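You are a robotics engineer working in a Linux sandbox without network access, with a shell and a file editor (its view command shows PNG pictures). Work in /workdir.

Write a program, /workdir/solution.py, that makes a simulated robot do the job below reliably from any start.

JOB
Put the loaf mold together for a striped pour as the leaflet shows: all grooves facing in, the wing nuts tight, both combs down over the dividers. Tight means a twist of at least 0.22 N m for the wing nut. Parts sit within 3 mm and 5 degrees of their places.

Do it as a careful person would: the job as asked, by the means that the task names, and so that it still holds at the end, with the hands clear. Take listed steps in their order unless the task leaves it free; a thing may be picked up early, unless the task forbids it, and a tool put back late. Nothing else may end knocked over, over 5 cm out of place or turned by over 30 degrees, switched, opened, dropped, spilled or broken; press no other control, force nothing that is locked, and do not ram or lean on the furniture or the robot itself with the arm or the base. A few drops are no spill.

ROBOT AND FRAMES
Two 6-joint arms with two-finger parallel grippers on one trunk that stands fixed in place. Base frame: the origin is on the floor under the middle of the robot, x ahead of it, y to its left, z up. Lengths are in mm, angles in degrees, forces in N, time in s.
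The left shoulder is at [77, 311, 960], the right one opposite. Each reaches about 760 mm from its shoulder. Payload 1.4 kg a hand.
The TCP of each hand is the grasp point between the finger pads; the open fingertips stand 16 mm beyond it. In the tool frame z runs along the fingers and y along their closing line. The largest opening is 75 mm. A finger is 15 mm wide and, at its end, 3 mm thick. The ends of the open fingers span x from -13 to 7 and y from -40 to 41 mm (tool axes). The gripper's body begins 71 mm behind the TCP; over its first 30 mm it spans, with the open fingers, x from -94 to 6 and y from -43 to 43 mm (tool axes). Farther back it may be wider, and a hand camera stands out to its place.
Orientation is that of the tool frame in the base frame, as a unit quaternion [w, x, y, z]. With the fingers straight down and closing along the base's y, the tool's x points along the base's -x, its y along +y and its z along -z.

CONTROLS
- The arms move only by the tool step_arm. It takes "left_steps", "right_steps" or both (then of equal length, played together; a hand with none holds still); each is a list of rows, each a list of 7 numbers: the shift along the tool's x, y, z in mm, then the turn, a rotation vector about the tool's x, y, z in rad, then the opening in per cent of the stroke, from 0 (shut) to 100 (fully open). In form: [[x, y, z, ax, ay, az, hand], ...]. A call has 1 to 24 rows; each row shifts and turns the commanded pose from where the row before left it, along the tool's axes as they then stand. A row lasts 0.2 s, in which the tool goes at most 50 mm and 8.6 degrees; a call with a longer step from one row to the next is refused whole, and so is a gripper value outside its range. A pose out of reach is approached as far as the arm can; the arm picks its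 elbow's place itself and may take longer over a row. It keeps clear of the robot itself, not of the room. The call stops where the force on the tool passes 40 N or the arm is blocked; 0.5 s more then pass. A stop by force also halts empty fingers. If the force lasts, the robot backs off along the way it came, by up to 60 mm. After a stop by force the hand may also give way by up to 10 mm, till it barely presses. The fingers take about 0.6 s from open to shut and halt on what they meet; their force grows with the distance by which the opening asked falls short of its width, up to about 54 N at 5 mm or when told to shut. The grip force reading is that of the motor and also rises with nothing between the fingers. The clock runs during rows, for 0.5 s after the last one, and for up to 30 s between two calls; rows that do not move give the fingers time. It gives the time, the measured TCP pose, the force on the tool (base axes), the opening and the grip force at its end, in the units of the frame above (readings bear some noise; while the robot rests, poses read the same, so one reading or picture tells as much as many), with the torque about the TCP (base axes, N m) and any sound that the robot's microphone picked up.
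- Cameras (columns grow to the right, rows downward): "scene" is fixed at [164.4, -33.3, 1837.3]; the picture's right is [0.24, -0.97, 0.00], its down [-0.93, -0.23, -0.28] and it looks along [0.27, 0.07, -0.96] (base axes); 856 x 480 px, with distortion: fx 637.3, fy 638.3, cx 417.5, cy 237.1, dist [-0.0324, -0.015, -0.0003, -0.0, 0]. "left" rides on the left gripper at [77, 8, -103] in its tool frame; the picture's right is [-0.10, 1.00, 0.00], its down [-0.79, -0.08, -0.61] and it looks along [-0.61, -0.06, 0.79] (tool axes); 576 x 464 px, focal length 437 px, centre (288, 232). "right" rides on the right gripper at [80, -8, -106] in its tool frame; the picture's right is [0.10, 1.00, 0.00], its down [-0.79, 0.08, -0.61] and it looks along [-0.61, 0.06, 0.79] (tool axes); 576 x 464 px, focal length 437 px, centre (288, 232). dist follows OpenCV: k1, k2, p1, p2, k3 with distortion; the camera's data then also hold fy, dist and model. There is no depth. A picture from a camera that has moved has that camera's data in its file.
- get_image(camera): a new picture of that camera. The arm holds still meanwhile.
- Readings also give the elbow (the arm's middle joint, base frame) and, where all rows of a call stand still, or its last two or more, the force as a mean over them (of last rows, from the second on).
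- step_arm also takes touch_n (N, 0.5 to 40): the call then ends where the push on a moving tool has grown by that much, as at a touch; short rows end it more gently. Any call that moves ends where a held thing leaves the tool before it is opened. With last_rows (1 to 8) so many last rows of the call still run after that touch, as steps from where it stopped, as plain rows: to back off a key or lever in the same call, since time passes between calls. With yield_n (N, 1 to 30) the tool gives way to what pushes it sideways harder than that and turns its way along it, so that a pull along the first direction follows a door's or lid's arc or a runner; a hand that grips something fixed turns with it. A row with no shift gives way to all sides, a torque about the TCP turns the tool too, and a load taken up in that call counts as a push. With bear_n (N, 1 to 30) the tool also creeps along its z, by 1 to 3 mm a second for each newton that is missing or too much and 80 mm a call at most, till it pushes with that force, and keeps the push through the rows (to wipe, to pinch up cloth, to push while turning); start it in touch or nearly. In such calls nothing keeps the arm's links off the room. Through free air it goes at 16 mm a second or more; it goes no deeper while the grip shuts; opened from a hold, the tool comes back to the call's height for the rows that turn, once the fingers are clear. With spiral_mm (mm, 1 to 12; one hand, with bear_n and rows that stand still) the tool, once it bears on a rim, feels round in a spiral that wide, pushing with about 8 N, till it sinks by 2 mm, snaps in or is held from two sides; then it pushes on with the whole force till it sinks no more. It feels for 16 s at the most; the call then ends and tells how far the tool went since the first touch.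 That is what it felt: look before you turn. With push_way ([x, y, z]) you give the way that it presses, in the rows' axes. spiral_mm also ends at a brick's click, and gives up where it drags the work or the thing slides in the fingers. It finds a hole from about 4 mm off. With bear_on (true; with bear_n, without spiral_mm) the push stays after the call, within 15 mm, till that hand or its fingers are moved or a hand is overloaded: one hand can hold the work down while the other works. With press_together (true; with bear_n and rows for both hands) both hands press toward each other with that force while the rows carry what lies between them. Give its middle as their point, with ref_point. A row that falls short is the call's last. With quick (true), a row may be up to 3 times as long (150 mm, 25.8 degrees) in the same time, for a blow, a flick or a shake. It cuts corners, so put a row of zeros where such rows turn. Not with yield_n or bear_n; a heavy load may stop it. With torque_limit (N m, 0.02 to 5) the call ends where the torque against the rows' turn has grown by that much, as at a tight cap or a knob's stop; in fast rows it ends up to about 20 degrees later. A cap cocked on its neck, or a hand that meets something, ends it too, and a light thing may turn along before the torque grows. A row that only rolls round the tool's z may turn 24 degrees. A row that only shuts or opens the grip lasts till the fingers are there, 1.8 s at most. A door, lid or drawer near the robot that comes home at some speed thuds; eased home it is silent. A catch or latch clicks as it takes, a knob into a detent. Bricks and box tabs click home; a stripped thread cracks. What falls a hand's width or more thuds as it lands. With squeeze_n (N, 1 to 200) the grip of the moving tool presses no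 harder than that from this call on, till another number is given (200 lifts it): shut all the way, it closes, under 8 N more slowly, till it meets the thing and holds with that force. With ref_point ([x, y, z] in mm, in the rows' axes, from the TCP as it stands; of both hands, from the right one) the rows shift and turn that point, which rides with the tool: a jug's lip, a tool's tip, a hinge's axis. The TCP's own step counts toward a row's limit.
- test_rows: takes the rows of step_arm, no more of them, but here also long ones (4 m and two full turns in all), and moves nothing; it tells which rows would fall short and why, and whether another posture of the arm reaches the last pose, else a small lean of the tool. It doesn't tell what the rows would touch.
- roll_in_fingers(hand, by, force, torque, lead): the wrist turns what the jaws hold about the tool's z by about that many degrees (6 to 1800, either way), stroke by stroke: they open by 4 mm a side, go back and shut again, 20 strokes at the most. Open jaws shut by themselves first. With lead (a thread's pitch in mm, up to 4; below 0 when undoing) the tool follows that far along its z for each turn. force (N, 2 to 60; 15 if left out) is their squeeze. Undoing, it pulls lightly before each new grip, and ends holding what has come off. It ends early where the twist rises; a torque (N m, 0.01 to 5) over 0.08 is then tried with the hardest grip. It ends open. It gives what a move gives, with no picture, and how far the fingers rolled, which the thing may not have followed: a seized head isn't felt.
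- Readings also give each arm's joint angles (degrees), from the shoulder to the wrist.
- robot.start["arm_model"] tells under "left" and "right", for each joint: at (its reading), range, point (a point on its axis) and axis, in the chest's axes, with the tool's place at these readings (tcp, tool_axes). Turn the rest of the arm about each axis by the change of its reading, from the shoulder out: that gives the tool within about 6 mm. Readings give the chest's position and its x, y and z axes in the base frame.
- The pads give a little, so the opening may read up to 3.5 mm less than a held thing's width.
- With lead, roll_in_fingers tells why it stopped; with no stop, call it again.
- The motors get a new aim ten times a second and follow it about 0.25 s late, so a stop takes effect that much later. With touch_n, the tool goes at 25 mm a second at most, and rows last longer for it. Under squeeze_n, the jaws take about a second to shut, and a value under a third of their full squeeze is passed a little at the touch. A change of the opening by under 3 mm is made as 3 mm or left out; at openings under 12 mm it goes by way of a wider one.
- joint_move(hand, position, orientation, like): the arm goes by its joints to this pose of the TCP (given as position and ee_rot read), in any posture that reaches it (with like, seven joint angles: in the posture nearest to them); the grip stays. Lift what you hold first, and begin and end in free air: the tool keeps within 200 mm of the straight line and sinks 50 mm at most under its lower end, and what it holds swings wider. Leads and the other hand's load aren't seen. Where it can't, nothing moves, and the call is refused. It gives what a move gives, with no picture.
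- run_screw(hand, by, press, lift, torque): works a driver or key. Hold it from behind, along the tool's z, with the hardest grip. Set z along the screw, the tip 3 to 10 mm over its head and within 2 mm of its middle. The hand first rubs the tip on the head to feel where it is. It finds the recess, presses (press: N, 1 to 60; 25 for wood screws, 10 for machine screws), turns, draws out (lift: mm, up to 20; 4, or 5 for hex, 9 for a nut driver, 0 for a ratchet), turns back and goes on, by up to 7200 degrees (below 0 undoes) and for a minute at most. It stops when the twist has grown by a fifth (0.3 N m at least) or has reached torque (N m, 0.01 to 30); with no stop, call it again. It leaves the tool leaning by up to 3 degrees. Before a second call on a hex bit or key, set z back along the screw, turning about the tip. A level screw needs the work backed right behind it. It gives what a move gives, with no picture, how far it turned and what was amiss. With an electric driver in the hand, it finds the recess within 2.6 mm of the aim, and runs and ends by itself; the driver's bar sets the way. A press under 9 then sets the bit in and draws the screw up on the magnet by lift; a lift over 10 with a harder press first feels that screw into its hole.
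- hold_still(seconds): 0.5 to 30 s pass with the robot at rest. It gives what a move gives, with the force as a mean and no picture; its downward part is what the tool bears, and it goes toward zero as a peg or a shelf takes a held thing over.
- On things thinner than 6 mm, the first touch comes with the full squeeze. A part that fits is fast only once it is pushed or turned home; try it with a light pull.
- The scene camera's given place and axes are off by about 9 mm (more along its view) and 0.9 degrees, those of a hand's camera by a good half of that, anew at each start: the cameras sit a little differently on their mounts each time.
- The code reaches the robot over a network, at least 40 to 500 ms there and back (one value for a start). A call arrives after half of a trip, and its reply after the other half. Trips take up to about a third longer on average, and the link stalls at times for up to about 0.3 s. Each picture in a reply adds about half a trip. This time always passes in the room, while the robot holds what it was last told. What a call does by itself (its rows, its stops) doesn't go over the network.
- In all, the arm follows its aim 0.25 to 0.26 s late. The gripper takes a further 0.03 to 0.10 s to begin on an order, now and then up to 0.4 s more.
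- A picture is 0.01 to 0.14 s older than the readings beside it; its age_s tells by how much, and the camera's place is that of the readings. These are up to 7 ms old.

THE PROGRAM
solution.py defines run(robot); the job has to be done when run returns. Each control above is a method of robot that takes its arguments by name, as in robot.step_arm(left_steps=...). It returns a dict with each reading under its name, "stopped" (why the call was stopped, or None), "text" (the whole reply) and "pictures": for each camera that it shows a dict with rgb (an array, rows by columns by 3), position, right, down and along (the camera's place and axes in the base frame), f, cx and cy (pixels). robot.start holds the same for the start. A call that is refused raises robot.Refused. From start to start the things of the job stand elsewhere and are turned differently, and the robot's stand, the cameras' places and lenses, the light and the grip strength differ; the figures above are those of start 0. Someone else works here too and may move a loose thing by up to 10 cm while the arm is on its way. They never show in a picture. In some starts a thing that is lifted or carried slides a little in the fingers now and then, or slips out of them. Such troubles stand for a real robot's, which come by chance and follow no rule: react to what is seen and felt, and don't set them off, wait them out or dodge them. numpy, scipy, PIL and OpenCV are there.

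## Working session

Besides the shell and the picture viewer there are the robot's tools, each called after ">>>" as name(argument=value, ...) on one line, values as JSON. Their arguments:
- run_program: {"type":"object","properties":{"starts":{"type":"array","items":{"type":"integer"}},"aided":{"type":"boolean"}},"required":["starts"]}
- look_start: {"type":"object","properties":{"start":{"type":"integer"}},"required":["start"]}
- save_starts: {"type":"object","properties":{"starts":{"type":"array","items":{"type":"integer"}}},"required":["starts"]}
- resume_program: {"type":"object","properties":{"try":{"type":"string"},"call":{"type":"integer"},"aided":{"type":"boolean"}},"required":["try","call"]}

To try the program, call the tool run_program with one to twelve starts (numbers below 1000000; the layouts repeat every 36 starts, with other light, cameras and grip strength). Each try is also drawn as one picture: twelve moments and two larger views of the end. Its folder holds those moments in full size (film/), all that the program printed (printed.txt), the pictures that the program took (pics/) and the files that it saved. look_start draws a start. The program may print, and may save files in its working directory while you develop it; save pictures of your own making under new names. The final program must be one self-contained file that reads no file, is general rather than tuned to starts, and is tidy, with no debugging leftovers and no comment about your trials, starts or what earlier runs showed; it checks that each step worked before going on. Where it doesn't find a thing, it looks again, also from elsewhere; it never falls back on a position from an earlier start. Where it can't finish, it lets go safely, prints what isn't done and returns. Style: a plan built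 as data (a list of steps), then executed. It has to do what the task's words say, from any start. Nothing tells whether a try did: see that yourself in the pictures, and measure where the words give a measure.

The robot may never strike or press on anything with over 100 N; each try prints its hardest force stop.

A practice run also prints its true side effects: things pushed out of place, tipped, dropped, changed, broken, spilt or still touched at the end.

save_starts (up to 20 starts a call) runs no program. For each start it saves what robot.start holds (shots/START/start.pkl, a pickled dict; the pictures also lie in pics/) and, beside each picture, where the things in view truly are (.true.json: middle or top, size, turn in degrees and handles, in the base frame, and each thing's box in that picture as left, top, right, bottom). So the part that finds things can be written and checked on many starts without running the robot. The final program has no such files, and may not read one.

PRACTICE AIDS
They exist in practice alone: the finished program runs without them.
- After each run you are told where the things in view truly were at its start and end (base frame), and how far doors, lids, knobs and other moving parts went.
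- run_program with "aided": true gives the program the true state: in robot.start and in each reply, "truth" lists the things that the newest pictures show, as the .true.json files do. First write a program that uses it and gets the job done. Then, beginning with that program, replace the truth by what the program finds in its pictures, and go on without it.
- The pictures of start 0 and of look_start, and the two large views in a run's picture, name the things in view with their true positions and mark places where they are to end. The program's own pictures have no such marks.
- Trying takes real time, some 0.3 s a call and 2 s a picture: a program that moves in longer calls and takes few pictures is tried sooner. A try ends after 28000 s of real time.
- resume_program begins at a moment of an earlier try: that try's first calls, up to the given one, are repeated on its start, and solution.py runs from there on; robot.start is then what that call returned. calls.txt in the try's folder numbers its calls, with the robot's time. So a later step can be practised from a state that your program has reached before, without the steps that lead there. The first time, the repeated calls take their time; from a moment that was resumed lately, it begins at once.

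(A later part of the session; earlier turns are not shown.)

```bash
cd /workdir; cat src/h_hands.py src/i_fitting.py
```

```text
# ---------------------------------------------------------------- handling

SQUEEZE = {'nut': 18, 'wings': 30, 'base': 20}
CLIP_HIGH = 30.0


def holds(gap, width):
    return abs(gap - width + 0.5) < min(4.0, 0.75 * width)


class Lost(Trouble):
    """A thing is not where it was believed to be."""

    def __init__(self, thing):
        super().__init__(f'lost sight of a {thing.kind}')
        self.thing = thing


class Hands(Cell):
    """Reaching, watching, taking and putting down."""

    def mark_clips(self):
        """The clips that hold plates and dividers upright stay behind when these are taken."""
        for thing in self.loose('plate') + self.loose('divider'):
            clip = placed(thing.shape.bounds[None] * [1, 1, 0] + [[-3, -8, 0], [3, 8, CLIP_HIGH]], thing.T)
            if thing.T[2, 2] > 0.98 and thing.T[2, 3] < TABLE + 16 and all(np.linalg.norm((clip - other)[0, :3]) > 8 for other in self.fixtures):
                self.fixtures.append(clip)

    def rise(self, arm, height, step=12.0):
        """Go straight up by this much, or as far as the arm can."""
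        lift = next(h for h in [*np.arange(height, 0, -10), 0] if not h or slack(arm.tool.solve(shifted(arm.T, h * Z))) > 2)
        if lift:
            self.slide(arm, shifted(arm.T, lift * Z), step)

    def park(self, arm):
        self.travel(arm, arm.tool.solve(frame(TOOL_DOWN, [270, -340 * SIDE[arm.hand], 1030])))

    def reach(self, arm, T, opening=None, onward=(), without=()):
        """Travel to a true pose. The other arm makes way if it is near that pose or those that follow."""
        goals = [arm.tool.solve(pose) for pose in (T, *onward)]
        if min(map(slack, goals)) < 0:
            raise Trouble('a place is out of reach')
        other = self.other(arm)
        if not other.held and min(separation(arm.boxes(q, opening), other.boxes()) for q in goals) < 30:
            self.park(other)
        try:
            self.travel(arm, goals[0], opening, without)
        except NoWay:
            if other.held:
                raise
            self.park(other)
            self.travel(arm, goals[0], opening, without)

    def expect(self, arm, *things, also=()):
        """Look, and follow these things if they have shifted a little. Gives those that were seen, of the others `also`."""
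        view = self.picture(arm)
        matches = self.regard(view)
        for thing in things:
            for mm, degrees in ((3, 3), (9, 10)):
                if thing in matches and not matches[thing].good:
                    matches[thing] = self.follow(view, thing, thing.play(mm, degrees))
        return [thing for thing in (*things, *also) if thing in matches and matches[thing].good]

    def follow(self, view, thing, S):
        """Fit a thing that may have moved by S; the belief changes only if it fits well."""
        before, solids = self.belief.P.copy(), self.solids(thing)
        self.belief.loosen(thing, S)
        found, take = self.belief.measure(view, thing, solids, Trace(view, thing.shape, thing.T, solids))
        found.good = found.support > 0.65 and found.surprise < 25 and found.seen > (15 if thing.kind == 'nut' else 35)
        note('   follow', thing.kind, round(found.support, 2), found.good and dT(thing.T, found.T))
        if found.good:
            take()
        else:
            self.belief.P = before
        return found

    def viewpoints(self, arm, point, count, keep_clear=(), distance=(150, 330), rise=(15, 75)):
        """Joint readings at which the arm's camera looks at a point."""
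        space = Space(arm, np.vstack([self.space(arm).obstacles, *keep_clear]))
        home, mount, found = heading(shoulder(arm.hand) - point), inv(arm.camera.local), []
        for _ in range(count * 60):
            up = math.radians(self.rng.uniform(*rise))
            way = level(home + self.rng.normal(0, 60)) * math.cos(up) + Z * math.sin(up)
            R = axes_zy(-way, X) @ turn(Z, self.rng.uniform(0, 360)) @ turn(X, -self.rng.uniform(3, 14))
            q = arm.tool.solve(frame(R, point + way * self.rng.uniform(*distance)) @ mount)
            if slack(q) > 5 and space.room(q, STROKE, None, 26) > 25:
                found.append(q)
                if len(found) == count:
                    break
        if space.room(arm.q, STROKE, None, 26) > 20:
            found.append(arm.q)
        return found

    def watch(self, arm, things, points, keep_clear=()):
        """Bring a free hand's camera to where it best tells how these things stand at these points."""
        others = [(gripper_shape(self.other(arm).gap), self.other(arm).T)]
        fingers, prior = gripper_shape(STROKE), np.linalg.inv(spread(2, 2))

        def doubt(q):
            T = arm.tool.place(q)
            arm.lens.camera, total = Thing('camera', T @ arm.camera.local), 0.0
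            for thing in things:
                solids = others + [(fingers, T)] + [(t.shape, t.T) for t in self.things if t is not thing and t.parent]
                trace = Trace(arm.lens, thing.shape, thing.T, solids, 10.0)
                H = prior.copy()
                if trace.count:
                    weight = trace.weight / (1 + 0.16 * np.bincount(trace.edge, trace.weight))[trace.edge]
                    H += (trace.J.T * weight) @ trace.J
                for p in apply(inv(thing.T), points):
                    A = adjoint(frame(None, -p))[:3]
                    total += np.trace(A @ np.linalg.solve(H, A.T))
            return total * (0.7 if q is arm.q else 1 + np.abs(q - arm.q).sum() / 1500)

        for q in sorted(self.viewpoints(arm, np.mean(points, 0), 24, keep_clear), key=doubt)[:4]:
            try:
                if q is not arm.q:
                    self.travel(arm, q, STROKE)
                return True
            except NoWay:
                continue
        return False

    def shut(self, arm, kind):
        if kind == 'nut':
            self.send({arm: [(arm.aim, 0.0)] * 8}, squeeze_n=6)
        self.send({arm: [(arm.aim, 0.0)] * 6}, squeeze_n=SQUEEZE.get(kind, 200))

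    def attach(self, arm, thing, grip):
        """The pads have centred the part between them and, unless it is a nut, squared it."""
        local = inv(arm.T) @ thing.T
        if thing.kind != 'nut':
            across = local[:3, np.abs(local[1, :3]).argmax()]
            local = turned_about(local, rot(np.cross(across * np.sign(across[1]), Y)), 5 * Z)
        local = shifted(local, -apply(local, apply(grip.local, NUT_PAD))[1] * Y)
        self.belief.put(thing, local, arm.tool, spread(0.1, 0.1))
        self.belief.loosen(thing, thing.play(1.5, 4 if thing.kind == 'nut' else 2))
        arm.held, arm.grip, arm.tries, thing.seat = thing, grip, 0, None
        arm.tool.load = KILOGRAMS[thing.kind]

    def detach(self, arm, T, parent, S):
        thing, arm.held, arm.tool.load = arm.held, None, 0.0
        self.belief.put(thing, T if parent is None else inv(parent.T) @ T, parent, S)

    def check_grip(self, arm):
        if not holds(arm.gap, arm.grip.width) or arm.squeeze < 3:
            thing = arm.held
            self.detach(arm, thing.T, None, spread(20, 30))
            raise Lost(thing)

    def come_in(self, arm, thing, grip):
        """Bring the open fingers to a part, looking on the way."""
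        note('TAKE', thing.kind, arm.hand, thing.middle, 'lean', round(math.degrees(math.acos(-grip.at(thing.T)[2, 2]))), grip.way, grip.width)
        start = next((back for back in (75, 55) if self.space(arm, alone=True).fits(grip.at(thing.T, back), grip.opening, 15)), LIFT)
        self.reach(arm, grip.at(thing.T, start), grip.opening, [grip.at(thing.T)])
        if thing.held:
            self.check_grip(self.other(arm))
        if not self.expect(arm, thing):
            raise Lost(thing)
        for back in [LIFT - 10 * (thing.kind == 'nut')] * (start > LIFT) + [18] * (grip.opening < grip.width + 8) + [8, 0]:
            if self.slide(arm, grip.at(thing.T, back), 6.0, free=back > 0, touch_n=7) and apart(arm.T, grip.at(thing.T, back))[0] > 3:
                note('   blocked', back, dT(grip.at(thing.T), arm.T), feel(self, arm))
                self.slide(arm, grip.at(thing.T, start))
                raise Trouble(f'the hand is blocked at a {thing.kind}')
            if back:
                self.expect(arm, thing)
        note('   at grip', dT(grip.at(thing.T), arm.T))

    def grasp(self, arm, thing, grip):
        thing.failures += 1
        self.come_in(arm, thing, grip)
        self.shut(arm, thing.kind)
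        note('   shut', feel(self, arm))
        if not holds(arm.gap, grip.width):
            self.fingers(arm, grip.opening)
            self.belief.loosen(thing, thing.play(3, 10))
            self.slide(arm, shifted(arm.T, -LIFT * thing.T[:3, :3] @ grip.way))
            raise Trouble(f'missed the grip on a {thing.kind}')
        self.attach(arm, thing, grip)
        thing.failures -= 1

    def take(self, move):
        arm, thing = move.arm, move.thing
        self.grasp(arm, thing, move.grip)
        self.rise(arm, 45 if thing.kind == 'nut' else 55, 8.0)
        note('   lifted', feel(self, arm))
        self.check_grip(arm)
        self.expect(arm, thing)
        note('   in hand', dT(inv(move.grip.local), thing.local))

    def carry(self, arm, T, onward=()):
        """Bring the held part to T and see how it now sits in the hand."""
        thing = arm.held
        try:
            self.reach(arm, T @ inv(thing.local), None, [pose @ inv(thing.local) for pose in onward])
        finally:
            self.check_grip(arm)
        self.belief.loosen(thing, thing.play(0.7, 1))
        self.expect(arm, thing)

    def lower(self, arm, T, step=8.0, **options):
        """Move the held part straight to T."""
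        stopped = self.slide(arm, T @ inv(arm.held.local), step, **options)
        self.check_grip(arm)
        return stopped

    def let_go(self, arm, T, parent, S):
        self.detach(arm, T, parent, S)
        self.go({arm: [arm.q]}, free=False)
        self.fingers(arm, arm.grip.opening, squeeze_n=200)
        self.rise(arm, 55)

    def put_down(self, move):
        arm, thing = move.arm, move.thing
        note('PUT', thing.kind, move.rest[:3, 3])
        self.carry(arm, shifted(move.pose, LIFT * Z), [move.pose])
        self.lower(arm, shifted(move.pose, 5 * Z))
        self.lower(arm, shifted(move.pose, -2.0 * Z), 2.0, free=False)
        note('   down', dT(move.pose, thing.T), feel(self, arm))
        rest = shifted(move.rest, (thing.T - move.pose)[:3, 3] * [1, 1, 0])
        self.let_go(arm, rest, None, spread(0.5, 0.5))
        self.belief.loosen(thing, thing.play(3, 10) if thing.kind == 'nut' else thing.play(1.5, 2))
        if not self.expect(arm, thing):
            raise Lost(thing)

    def shift(self, move):
        self.take(move)
        self.put_down(move)

    def hand_over(self, move):
        """Hold the part out, have the other hand take it by its top, and draw back."""
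        taker, giver, thing = move.arm, self.other(move.arm), move.thing
        note('HAND OVER', thing.kind, move.pose[:3, 3])
        self.carry(giver, move.pose)
        self.grasp(taker, thing, move.grip)
        giver.held, giver.tool.load = None, 0.0
        self.go({arm: [arm.q] for arm in (giver, taker)}, free=False)
        self.fingers(giver, giver.grip.opening)
        self.slide(giver, shifted(giver.T, -LIFT * thing.T[:3, :3] @ giver.grip.way), 8.0)
        self.check_grip(taker)
        self.belief.loosen(thing, thing.play(2, 3))
        self.expect(taker, thing)
        note('   in hand', dT(inv(move.grip.local), thing.local))
        self.park(giver)

    def sweep(self, move):
        """Slide a part along with the fingertips."""
        arm, thing = move.arm, move.thing
        note('SWEEP', thing.kind, thing.middle, move.rest[:3, 3])
        thing.failures += 1
        stroke = (move.pose - move.grip.at(thing.T))[:3, 3]
        self.come_in(arm, thing, move.grip)
        self.slide(arm, shifted(move.grip.at(thing.T), stroke), 5.0, free=False, touch_n=12)
        note('   swept', dT(move.pose, arm.T), feel(self, arm))
        self.slide(arm, shifted(arm.T, -8 * unit(stroke) + 3 * Z), 4.0)
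        self.rise(arm, 55)
        self.fingers(arm, STROKE if self.space(arm).room(arm.q, STROKE) > 12 else SWEEP_OPENING)
        self.belief.put(thing, move.rest, None, spread(1, 1))
        self.belief.loosen(thing, thing.play(5, 15 if thing.kind == 'nut' else 4))
        if not self.expect(arm, thing):
            raise Lost(thing)


# ---------------------------------------------------------------- fitting the parts

def ends(shape, share=0.85):
    return np.array([share * shape.bounds[0, 0] * X, share * shape.bounds[1, 0] * X])


class Fitter(Hands):
    """Puts parts into their seats."""

    def goal(self, seat, pose):
        """Where a part has to come down, given how the parts that guide it truly stand."""
        guides = self.seated(seat.guide)
        if guides:
            def offset(point, guide):
                return (apply(guide.local @ inv(guide.nominal), point) - point) * [1, 1, 0]

            points = apply(pose, ends(SHAPES[seat.kind])) * [1, 1, 0] + WALL_TOP * Z
            a, b = (offset(p, min(guides, key=lambda guide: np.linalg.norm(guide.nominal[:3, 3] - p))) for p in points)
            shift, length = (a + b) / 2, pose[:3, 0]
            if seat.kind == 'comb':
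                shift += length * (np.mean([offset(points.mean(0), divider) for divider in self.seated('divider')], 0) - shift) @ length
            pose = shifted(pose @ frame(rot(Z * ((b - a) @ pose[:3, 1]) / np.linalg.norm(points[1] - points[0]))), shift)
        return self.base.T @ pose

    def misfit(self, thing, goal):
        """The largest sideways miss of a part's lower ends, and their heights above the goal."""
        points = ends(thing.shape)
        d = apply(inv(goal) @ thing.T, points) - points
        return float(np.linalg.norm(d[:, :2], axis=1).max()), d[:, 2]

    def look_at_work(self, arm, both=True, thing=None):
        self.belief.loosen(self.base, self.base.play(0.15, 0.05))
        eyes, thing = (self.other(arm), arm) if both and self.watched else (arm,), thing or arm.held
        return any([thing in self.expect(eye, self.base, thing) for eye in eyes])

    def line_up(self, arm, goal, height, tolerance):
        """Hold the part just above its goal and correct what the cameras show to be off."""
        for attempt in range(4):
            self.lower(arm, shifted(goal(), height * Z), 6.0)
            self.look_at_work(arm, attempt == 0)
            miss, heights = self.misfit(arm.held, goal())
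            note('   line up', dT(goal(), arm.held.T), round(miss, 2))
            if miss < tolerance and abs(heights.mean() - height) < 2:
                break

    def stir(self, arm, T, radius, sink=0.0):
        """Lead the held part round T in a widening spiral, and back."""
        hand = T @ inv(arm.held.local)
        offsets = [radius * (k + 5) / 25 * level(50 * k) - sink * k / 20 * Z for k in range(21)] + [-sink * Z]
        waypoints = [arm.tool.solve(shifted(hand, d)) for d in offsets]
        if min(map(slack, waypoints)) < 0:
            raise Trouble('a seat is out of reach')
        self.go({arm: waypoints}, free=False)
        self.check_grip(arm)

    def engage(self, arm, goal, height, above=3.0):
        """Get the part's lower edge past this height."""
        for attempt in range(6):
            self.line_up(arm, goal, height + above, 0.6)
            self.lower(arm, shifted(goal(), (height - 5) * Z), 2.0, free=False)
            for radius in (2.5 + 0.4 * attempt, 4.0 + 0.6 * attempt, None):
                self.look_at_work(arm, False)
                heights = self.misfit(arm.held, goal())[1]
                note('   engage', dT(goal(), arm.held.T), heights - height, feel(self, arm))
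                if heights.max() < height - 2.0:
                    return
                if radius:
                    self.stir(arm, shifted(goal(), (height - 4) * Z), radius, 2.0)
            self.belief.loosen(arm.held, arm.held.play(0.5, 1))
        raise Trouble(f'a {arm.held.kind} does not go in')

    def bring(self, move, seat, goal):
        """Hold the part over its seat, with the other hand's camera watching."""
        arm, thing = move.arm, move.thing
        self.carry(arm, shifted(goal, (seat.entry + 15) * Z), [goal])
        keep_clear = [arm.boxes(arm.tool.solve(goal @ move.grip.local), move.grip.opening)]
        points = apply(shifted(goal, seat.entry * Z), ends(thing.shape))
        self.watched = self.watch(self.other(arm), [thing, *(self.seated(seat.guide) or [self.base])], points, keep_clear)
        self.belief.loosen(self.base, self.base.play(0.5, 0.2))
        mold = [self.base, *self.seated('wall'), *self.seated('plate')]
        seen = [part for eye in ((self.other(arm), arm) if self.watched else (arm,)) for part in self.expect(eye, self.base, thing, also=mold)]
        if not any(part in seen for part in mold):
            raise Lost(self.base)

    def insert(self, move, seat):
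        arm = move.arm
        note('INSERT', seat.name)

        def goal():
            return self.goal(seat, move.pose)

        self.bring(move, seat, goal())
        self.engage(arm, goal, seat.entry)
        self.sink(arm, goal)
        self.leave_in(arm, seat, move.pose)

    def leave_in(self, arm, seat, pose):
        thing = arm.held
        self.centre(arm, lambda: self.base.T @ pose @ frame(None, 0.5 * Y * (seat.kind == 'wall')))
        self.let_go(arm, thing.T, None, np.eye(6))
        self.settle_in(thing, seat, pose)
        self.look_at_work(arm, True, thing)
        note('   seated', dT(thing.nominal, thing.local))

    def settle_in(self, thing, seat, pose):
        """The part rests in this seat, somewhere within its play."""
        off = np.clip((inv(self.base.T @ pose) @ thing.T)[:2, 3], -2, 2)
        self.belief.put(thing, pose @ frame(None, [*(0.7 * off), 0]), self.base, spread([0.8, 0.8, 0.5], [0.5, 0.3, 0.5]))
        thing.seat, thing.nominal = seat, pose

    def sink(self, arm, goal):
        """Push the engaged part down to its seat. Where it catches, lift it clear and ease it past."""
        depth = 2 + 25 * arm.tool.load
        for attempt in range(9):
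            self.lower(arm, shifted(goal(), -depth * Z), 4.0, free=False, touch_n=7 + attempt)
            self.look_at_work(arm, attempt > 0)
            heights = self.misfit(arm.held, goal())[1]
            note('   sunk', dT(goal(), arm.held.T), heights, feel(self, arm))
            if heights.mean() < 2.0 + 0.1 * attempt:
                return
            if heights.max() > 6:
                self.belief.loosen(arm.held, arm.held.play(1, 3))
                self.look_at_work(arm, False)
                self.engage(arm, goal, self.misfit(arm.held, goal())[1].max(), 6.0)
            else:
                depth += 4
                self.stir(arm, shifted(goal(), -3 * Z), 2.5 + 0.6 * attempt, 3.0)
        raise Trouble(f'a {arm.held.kind} does not go down')

    def centre(self, arm, goal):
        """Shift the part on its seat to the middle of its play."""
        push = np.zeros(3)
        for _ in range(4):
            off = (arm.held.middle - apply(goal(), arm.held.shape.middle)) * [1, 1, 0]
            note('   centre', off)
            if np.linalg.norm(off) < 0.8:
                break
            push = 0.6 * push - 0.7 * off
            self.lower(arm, shifted(goal(), push - 0.5 * Z), 2.0, free=False)
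            self.look_at_work(arm, False)
```

```bash
cd /workdir; cat src/l_survey.py
```

```text
# ---------------------------------------------------------------- finding the parts

STOCK = {'base': 1, 'leaflet': 1, 'divider': 3, 'comb': 2, 'plate': 2, 'wall': 2, 'board': 2, 'nut': 4}
FITTED = {seat.kind for seat in SEATS}
CUBE = np.array([[x, y, z] for x in BOTH for y in BOTH for z in BOTH], float)
# Nothing on the table reaches above the first box; the others hold the leaflet and the room's wall until they are seen.
UNSEEN = np.array([[[170, -900, 700], [1200, 900, 870]], [[520, -900, 700], [1200, 900, 1030]], [[-FAR, -900, 0], [1200, -485, 2000]]], float)
# The strips in which the table's right and near edges are looked for.
TABLE_EDGES = np.array([[350, -590, TABLE], [260, -150, TABLE]])[:, None] + CUBE * np.array([[60, 90, 0], [70, 90, 0]])[:, None]
# The share of a thing that a picture has to show, and of that the share in its colour.
SHOWN = {'leaflet': 0.15, 'board': 0.25, 'nut': 0.7}
PRESENT = {'nut': 0.3, 'board': 0.5, 'leaflet': 0.5}
# The share of its outline that has to lie on edges of the picture.
SUPPORT = {'leaflet': 0.6, 'board': 0.75, 'nut': 0.84}
GUESSES = {'nut': 10, 'divider': 10}
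# The area in square millimetres of a patch that is worth a closer look.
PATCH = {'nut': (70, 900), 'base': (4000, 1e6), 'leaflet': (4000, 1e6), 'board': (4000, 1e6), 'wall': (1500, 1e6)}
# So many views of the base show an arm's errors well enough to place other things.
FIXES = 3


def flipped(kind, axis):
    return turned_about(np.eye(4), turn(axis, 180), SHAPES[kind].middle)


# The ways in which a part can fill the same box and yet differ.
FLIPS = {kind: [np.eye(4)] + [flipped(kind, axis) for axis in {'wall': (Z, X, Y), 'plate': (Z,), 'comb': (X,)}.get(kind, ())] for kind in STOCK}


def first_doubt(kind, T, scale=1.0):
    """How far a part may be from a guess at it; it may rest on a board or askew on its edge."""
    height, tilt = {'base': (0.3, 0.1), 'board': (0.3, 0.1), 'leaflet': (4, 2), 'nut': (4, 12)}.get(kind, (6, 1.5))
    mm, yaw = (3, 14) if kind == 'nut' else (9, 4)
    if kind in FITTED and np.abs(T[2, 1:3]).max() < 0.99:
        height, tilt = 8, max(tilt, 6)
    return spread([scale * mm, scale * mm, height], [tilt, tilt, math.sqrt(scale) * yaw], frame(T[:3, :3].T, SHAPES[kind].middle))


def confirmed(thing):
    votes = np.atleast_1d(thing.votes)
    return thing.sightings >= 2 and thing.ends.min() > 2 and (len(FLIPS[thing.kind]) == 1 or votes[0] - votes[1:].max() > 8)


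def attitudes(kind):
    if kind == 'leaflet':
        return [turn(Z, 180) @ turn(X, -27)]
    return [np.eye(3)] if kind in ('base', 'board') else [np.eye(3), turn(X, 90)]


def silhouette(view, rows):
    """The pixels that these boxes cover."""
    mask = np.zeros(view.size[::-1], np.uint8)
    for row in rows:
        corners = apply(inv(view.T), row[:3] + (CUBE * row[3:6]) @ row[6:].reshape(3, 3).T)
        if corners[:, 2].min() > 15:
            cv2.fillConvexPoly(mask, cv2.convexHull(view.pixels(corners).round().astype(np.int32)), 1)
    return mask


def cover(view, evidence, R, centres, half):
    """The evidence summed over the picture of a box, for many poses of it."""
    way = np.einsum('nji,nj->ni', R, view.T[:3, 3] - centres)
    area = 4 * half.prod() / half * np.abs(way) / np.linalg.norm(way, axis=1, keepdims=True) ** 3 * view.f.prod()
    k = np.arange(20)
    along, across = (k + 0.5) / 10 - 1, 2 * ((k * 0.382 + 0.2) % 1) - 1
    faces = np.array([[k ** 0, across, along], [along, k ** 0, across], [along, across, k ** 0]]).transpose(0, 2, 1) * half
    local = (faces * np.where(np.eye(3)[:, None], np.sign(way)[:, None, None], 1)).reshape(len(R), -1, 3)
    uv = view.project(centres[:, None] + local @ R.transpose(0, 2, 1))
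    return ((lookup(evidence, uv) * view.inside(uv)).reshape(len(R), 3, -1).mean(-1) * area).sum(-1)


def propose(view, evidence, kind, attitude, floor, rng, levels=(0,), tumbled=False):
    """Scores and poses at which a part covers the most of its colour and leaves the least around it.

    A candidate is a row of x, y, yaw, two tilts and a lift off the floor; the last three are 0 unless it has tumbled."""
    box = SHAPES[kind].boxes[0] if kind == 'base' else SHAPES[kind].bounds
    half, v, u = (box[1] - box[0]) / 2, *np.nonzero(evidence[::2, ::2] > 0.5)
    if len(u) < 12:
        return []
    rim = np.minimum(half[0] / 4, 12 * X + 6 * (np.abs(attitude[2]) < 0.9 + tumbled))
    free = np.array([half[0], half[0], 1.2, 2.0 * tumbled, 1.2 * tumbled, half[0] * tumbled])

    def poses(x):
        R = (Rotation.from_euler('z', x[:, 2:3]) * Rotation.from_rotvec(x[:, 3:] * [1, 1, 0])).as_matrix() @ attitude
        return R, np.column_stack([x[:, :2], floor(x[:, :2]) + np.abs(R[:, 2]) @ half + np.maximum(x[:, 5], 0)])

    def score(x):
        return 2 * cover(view, evidence, *poses(x), half) - cover(view, evidence, *poses(x), half + rim)

    pick, x = rng.integers(len(u), size=4000), rng.normal(0, 0.4, (4000, 6)) * free
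    x[:, 2] = rng.uniform(0, math.pi, 4000)
    R = poses(x)[0]
    inside = np.einsum('nij,nj->ni', R, rng.uniform(-0.8, 0.8, (4000, 3)) * half)
    heights = TABLE + rng.choice(levels, 4000) + np.abs(R[:, 2]) @ half + np.maximum(x[:, 5], 0) + inside[:, 2]
    x[:, :2] = (view.on_level(2 * np.column_stack([u, v])[pick], heights[:, None]) - inside)[:, :2]
    rounds = [(300, 0.16), (200, 0.1), (120, 0.06), (80, 0.04), (50, 0.025), (30, 0.015)]
    for keep, size in sorted(rounds * (3 if tumbled else 1), reverse=True) + [(GUESSES.get(kind, 4) + 4 * tumbled, 0)]:
        scores = score(x)
        order = np.argsort(-scores)
        cells = np.floor(x[order, :5] / [0.3 * half[0], 0.3 * half[0], 0.3, 0.3, 0.3])
        order = order[np.sort(np.unique(cells, axis=0, return_index=True)[1])][:keep]
        x, scores = x[order], scores[order]
        if size:
            steps = rng.normal(size=(12, len(x), 6)) * free * size * rng.uniform(0.2, 1, (12, len(x), 1))
            x = np.vstack([x, *(x + steps)])
    return [(s, frame(R, centre - R @ box.mean(0))) for s, R, centre in zip(scores, *poses(x)) if s > 0]


def on_table(xy):
    return np.full(len(xy), TABLE)


class Surveyor(BaseMover):
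    """Looks over the table until every part has been found."""

    def missing(self):
        return [kind for kind, count in STOCK.items() if len(self.all(kind)) < count and not (kind == 'leaflet' and self.surveyed)]

    def robot_mask(self, arm, view):
        own = placed(arm.hull(arm.gap)[:2 * len(FINGER_SLABS) + 1], arm.T)
        return cv2.dilate(silhouette(view, np.vstack([own, self.other(arm).boxes(), placed(STAND, np.eye(4))])), np.ones((7, 7)))

    def mask_of(self, view, things):
        return silhouette(view, np.vstack([NO_BOXES] + [placed(thing.shape.hull, thing.T) for thing in things]))

    def evidence(self, view, hidden, kind):
        """Per pixel, how much speaks for an unknown thing of this kind, and how much against."""
        share, colour = view.share, SHAPES[kind].colour
        ground = share['wood'] + (0 if kind == 'board' else share['blue'])
        own = 1 - ground if kind == 'nut' else share['metal' if colour == 'white' else colour]
        neutral = colour in ('white', 'metal')
        known = [thing for thing in self.things if thing.kind == kind or (thing.kind != 'board' and (neutral or not self.surveyed))]
        taken = hidden | cv2.dilate(self.mask_of(view, known), np.ones((5, 5)))
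        if neutral:
            v, u = np.mgrid[:view.size[1], :view.size[0]]
            taken |= self.table.inset(view.on_level(np.stack([u, v], -1), TABLE)) < 0
        evidence = (own - ground * (0.5 if kind == 'nut' else 1)) * (1 - taken)
        return np.float32(evidence + (self.specks(view) * (1 - hidden) if kind == 'nut' and self.surveyed else 0))

    def specks(self, view):
        """On the white of the mold a nut shows only as a small dark patch."""
        grey, size = view.smooth.mean(-1) + 8, int(14 * view.f[0] / np.linalg.norm(view.T[:3, 3] - self.base.middle)) | 1
        dark = 1 - grey / cv2.morphologyEx(grey, cv2.MORPH_CLOSE, np.ones((size, size)))
        white = self.mask_of(view, [self.base, *self.seated('wall')])
        others = self.mask_of(view, [thing for thing in self.things if thing.shape.colour not in ('white', 'blue')])
        others |= silhouette(view, placed(self.base.shape.hull[1:], self.base.T))
        return (np.clip(dark / 0.25, 0, 1.1) - 0.1) * white * (1 - cv2.dilate(others, np.ones((5, 5))))

    def plausible(self, view, thing, found, solids):
        """The fit pins the thing down, covers its colour, and leaves it clear of everything that it does not fit into."""
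        kind, shape, T = thing.kind, thing.shape, found.T
        doubt = np.linalg.inv(found.information + np.linalg.inv(first_doubt(kind, T)))
        others = [placed(t.shape.hull[:1], t.T) for t in self.things if t is not thing and (t.kind == 'board') == (kind == 'board')]
        colour, shown = presence(view, shape, T, solids)
        over_seat = self.seat_under(kind, T)[0]
        return (found.support > SUPPORT.get(kind, 0.8) and found.surprise < 60 and np.trace(doubt[:3, :3]) < 40
                and shown > (0.12 if over_seat else SHOWN.get(kind, 0.3 if self.surveyed else 0.5)) and colour > PRESENT.get(kind, 0.65)
                and (over_seat or separation(placed(shape.hull[:1], T), np.vstack([NO_BOXES] + others)) > -4))

    def open_seats(self, kind):
        return [seat for seat in SEATS if seat.kind == kind and self.surveyed and not self.occupant(seat)]

    def seat_under(self, kind, T):
        """The open seat that a part at T stands in line with, that seat's pose, and the part's height above it."""
        for seat in self.open_seats(kind):
            for pose in seat.poses:
                off = inv(self.base.T @ pose) @ T
                if np.linalg.norm(off[:2, 3]) < 4 and -THREAD - 2 < off[2, 3] < seat.entry + 2 and apart(off, np.eye(4))[1] < (12 if kind == 'nut' else 5):
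                    return seat, pose, off[2, 3]
        return None, None, math.inf

    def adopt(self, thing):
        """A part that has dropped into an open seat stays there."""
        seat, pose, height = self.seat_under(thing.kind, thing.T)
        if height < 3 and thing.kind == 'nut':
            self.on_stud(thing, seat, heading(thing.T[:3, 0]), min(height, -0.5), spread([0.15, 0.15, 1], [0.3, 0.3, 10]))
        elif height < 3:
            self.settle_in(thing, seat, pose)

    def guesses(self, view, evidence, kind):
        """Poses worth fitting. A part that has gone missing may also be in a seat, on the mold, or lean on something."""
        fallen = self.surveyed and kind in FITTED
        floor, levels = self.floor if kind in FITTED else on_table, (0, BASE_THICK, WALL_TOP) if fallen else (0,)
        guesses = [guess for attitude in attitudes(kind) for guess in propose(view, evidence, kind, attitude, floor, self.rng, levels)]
        if fallen:
            guesses += propose(view, evidence, kind, turn(X, 90), floor if kind == 'nut' else on_table, self.rng, levels, True)
        guesses = [T for score, T in guesses if score > 0.3 * max(s for s, _ in guesses)]
        flips = FLIPS[kind] + [flipped(kind, X)] * (kind == 'nut')
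        seats = [shifted(self.base.T @ pose, height * Z) for seat in self.open_seats(kind) for pose in seat.poses[:12:2]
                 for height in ((-1, -6) if kind == 'nut' else range(0, int(seat.entry), 14))]
        return seats + [T @ flip for T in guesses for flip in flips if not upright(T) or upright(T @ flip)]

    def detect(self, view, hidden, kind):
        """Add one more thing of this kind if the view shows one."""
        shape, solids, guesses = SHAPES[kind], self.solids(), self.guesses(view, self.evidence(view, hidden, kind), kind)
        thing, fits = self.add(Thing(kind, np.eye(4)), np.eye(6)), []
        for pose in guesses:
            colour, shown = presence(view, shape, pose, solids)
            if shown < (0.1 if self.surveyed and kind != 'nut' else SHOWN.get(kind, 0.4)) or colour < 0.15:
                continue
            self.belief.put(thing, pose, None, first_doubt(kind, pose))
            trace = Trace(view, shape, pose, solids)
            if trace.seen > 18:
                found = self.belief.measure(view, thing, solids, trace)[0]
                if found.seen > 18 and self.plausible(view, thing, found, solids):
                    fits.append((pose, found))
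        if not fits:
            self.forget(thing)
            return False
        pose, found = max(fits, key=lambda fit: fit[1].seen * (fit[1].support - 0.6))
        self.belief.put(thing, pose, None, first_doubt(kind, pose, 15))
        self.belief.measure(view, thing, solids, Trace(view, shape, found.T, solids))[1]()
        self.count_sighting(view, thing)
        note('   found', kind, thing.middle, round(heading(thing.T[:3, 0])), round(thing.T[2, 2], 2), round(found.support, 2), round(found.seen), round(found.surprise))
        return True

    def count_sighting(self, view, thing):
        """The view also votes on whether the part's ends are there, and on which way its grooves and notches face."""
        thing.sightings, thing.misses = thing.sightings + 1, 0
        flips, solids = FLIPS[thing.kind], self.solids(thing)
        traces = [Trace(view, thing.shape, thing.T @ flip, solids, 3.0) for flip in flips]
        if thing.parent or not all(trace.count for trace in traces):
            return
        for trace in traces:
            trace.probe(4)
        scores = [trace.weight * (trace.support() - 0.5) for trace in traces]
        reach = thing.shape.bounds[1, 0] - (5 if thing.kind == 'nut' else 1.5)
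        thing.ends = thing.ends + [scores[0] @ (side * traces[0].points[:, 0] > reach) for side in BOTH]
        thing.votes = thing.votes + np.array([score.sum() for score in scores])
        best = int(thing.votes.argmax())
        note('   votes', thing.kind, thing.votes - thing.votes[0], thing.ends)
        self.belief.reframe(thing, flips[best])
        thing.votes, thing.ends = thing.votes[best ^ np.arange(len(flips))], thing.ends[::int(round(flips[best][0, 0]))]

    def note_clues(self, view, hidden, covered):
        """Keep the places at which the view shows an unexplained patch in the colour of a missing thing."""
        self.clues = [(kind, point) for kind, point in self.clues
                      if not (view.shows(point, 30) and lookup(covered, view.project(point[None]))[0] == 0)]
        for kind in self.missing():
            mask = cv2.morphologyEx(np.uint8(self.evidence(view, hidden, kind) > 0.5), cv2.MORPH_OPEN, np.ones((5, 5)))
            _, _, stats, centres = cv2.connectedComponentsWithStats(mask)
            points = view.on_level(centres[1:], TABLE + min(40, SHAPES[kind].middle[2]))
            areas = stats[1:, 4] * (np.linalg.norm(points - view.T[:3, 3], axis=1) / view.f[0]) ** 2
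            low, high = PATCH.get(kind, (400, 1e6))
            self.clues += [(kind, point) for point, area in zip(points, areas) if low < area < high and self.table.inset(point) > 0]

    def scan(self, arm):
        """Take a picture, drop what it belies and add what is new in it."""
        view = self.picture(arm)
        if len(arm.casts) < 4:
            self.check_mount(arm, view)
        for thing, found in self.regard(view).items():
            if found.good and found.support > SUPPORT.get(thing.kind, 0.8) - 0.1:
                self.count_sighting(view, thing)
                arm.fixes += thing.kind == 'base' and found.seen > 80
            elif found.seen > 20 and thing.sightings < 2:
                thing.misses += 1
            if not thing.parent and (thing.misses >= min(2, thing.sightings) or thing.ends.min() < -2.5):
                note('   dropped', thing.kind, thing.middle)
                self.forget(thing)
        hidden = self.robot_mask(arm, view)
        for kind in STOCK if arm.fixes >= FIXES else ['base']:
            while kind in self.missing() and self.detect(view, hidden, kind):
                pass
        for thing in self.things:
            if not thing.parent and thing.sightings >= 2:
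                self.adopt(thing)
        covered = hidden | self.mask_of(view, [thing for thing in self.things if thing.kind != 'board'])
        self.table.add(view, (4.0 if arm.fixes >= FIXES else 0.3) * (1 - covered))
        self.note_clues(view, hidden, covered)

    def coverage(self, arm, q, spots):
        """How well the arm's camera would show each spot from these joint readings."""
        T = arm.tool.place(q)
        arm.lens.camera = Thing('camera', T @ arm.camera.local)
        eye = arm.lens.T[:3, 3]
        solids = [(gripper_shape(STROKE), T), (gripper_shape(STROKE), self.other(arm).T)] + [(t.shape, t.T) for t in self.things if t.kind != 'board']
        shown = arm.lens.shows(spots, 20) & ~sight(spots, eye, solids)[0]
        return shown * np.minimum(1, (440 / np.linalg.norm(spots - eye, axis=1)) ** 3)

    def move_to_see(self, spots, weights=None, arms=None, distance=(330, 460), rise=(50, 88)):
        """Take a free hand to a new place that shows the most of these spots. Gives its arm."""
        if weights is None:
            targets, weights = [spots.mean(0)] * 6, np.ones(len(spots))
        else:
            targets = spots[self.rng.choice(len(spots), 6, p=weights ** 3 / (weights ** 3).sum())]
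        options = [(self.coverage(arm, q, spots) @ weights * self.rng.uniform(0.85, 1), arm, q) for arm in arms or self.arms.values() if not arm.held
                   for point in targets for q in self.viewpoints(arm, point, 3, distance=distance, rise=rise) if np.abs(q - arm.q).max() > 12]
        for _, arm, q in sorted(options, key=lambda option: -option[0])[:6]:
            try:
                self.travel(arm, q, STROKE)
            except NoWay:
                continue
            return arm
        for arm in self.arms.values():
            self.park(arm)
        return min((arm for arm in arms or self.arms.values()), key=lambda arm: (bool(arm.held), np.linalg.norm(arm.T[:3, 3] - spots.mean(0))))

    def examine(self, spots, weights=None, **choice):
        arm = self.move_to_see(spots, weights, **choice)
        self.scan(arm)
        return arm

    def examine_part(self, kind, spots):
        note('  examine', kind, spots.mean(0))
        if kind == 'leaflet':
            self.examine(spots, distance=(380, 560), rise=(30, 70))
        else:
            self.examine(spots, distance={'nut': (190, 330), 'plate': (240, 380), 'comb': (240, 380)}.get(kind, (300, 460)))

    def search(self, kinds=FITTED | {'base', 'board'}, around=None, views=45):
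        """Follow clues and look over the table until these kinds are all found and confirmed."""
        x, y = np.meshgrid(np.arange(170, 720, 25), np.arange(-600, 720, 25))
        spots, tried = np.column_stack([x.ravel(), y.ravel(), np.full(x.size, TABLE + 5)]), []
        wanted = np.ones(len(spots)) if around is None else 0.02 + np.exp(-(np.linalg.norm(spots - around, axis=1) / 130) ** 2)
        for count in range(views):
            if not self.surveyed:
                self.unseen = placed(UNSEEN[[bool(set(self.missing()) - {'nut', 'leaflet'}), not self.all('leaflet'), True]], np.eye(4))
            missing = [kind for kind in self.missing() if kind in kinds]
            doubtful = [thing for thing in self.things if thing.kind in kinds and not thing.parent and not confirmed(thing)]
            clues = [(kind, point) for kind, point in self.clues[::-1] if kind in missing
                     and sum(k == kind and np.linalg.norm(p - point) < 50 for k, p in tried) < 2]
            if clues and count % 3:
                kind, point = min(clues, key=lambda clue: sum(k == clue[0] for k, _ in tried) + 2 * (clue[0] == 'nut'))
                tried.append((kind, point))
                self.examine_part(kind, point + CUBE * np.array([0.35, 0.35, 0]) * SHAPES[kind].bounds[1, 0] * 2 + 12 * Z)
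            elif doubtful and (not missing or count % 3 == 2):
                thing = min(doubtful, key=lambda thing: sum(k is thing for k, _ in tried))
                tried.append((thing, thing.middle))
                self.examine_part(thing.kind, apply(thing.T, thing.shape.corners) + 2 * Z)
            elif missing:
                note('  cover', missing)
                arm = self.examine(spots, wanted * (self.table.inset(spots) > -40))
                wanted *= 1 - 0.75 * self.coverage(arm, arm.q, spots)
            else:
                return
        if any(kind in kinds and kind != 'leaflet' for kind in self.missing()):
            raise Trouble('cannot find every ' + ', '.join(kind for kind in self.missing() if kind in kinds))

    def survey(self):
        """Find the base, learn both arms' errors on it, and then find everything else."""
        self.unseen = placed(UNSEEN, np.eye(4))
        for arm in self.arms.values():
            self.scan(arm)
        for arm in self.arms.values():
            self.park(arm)
        for _ in range(12):
            self.search(['base'], np.array([430, 0, TABLE]))
            arm = min(self.arms.values(), key=lambda arm: arm.fixes)
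            if arm.fixes >= FIXES:
                break
            if self.other(arm).T[1, 3] * SIDE[arm.hand] < 250:
                self.park(self.other(arm))
            self.examine(apply(self.base.T, self.base.shape.corners) + 2 * Z, arms=[arm], rise=(45, 88))
        for edge in TABLE_EDGES:
            self.examine(edge, distance=(330, 520), rise=(40, 88))
        self.search()
        self.search(['leaflet'], np.array([self.table.near + 480, self.base.T[1, 3], TABLE]), 9)
        leaflets = [placed(thing.shape.hull, thing.T) for thing in self.all('leaflet') if confirmed(thing)]
        self.fixtures += leaflets or [placed(UNSEEN[1:2], frame(None, (self.table.near - 140) * X))]
        self.unseen, self.surveyed = NO_BOXES, True
        self.mark_clips()
```

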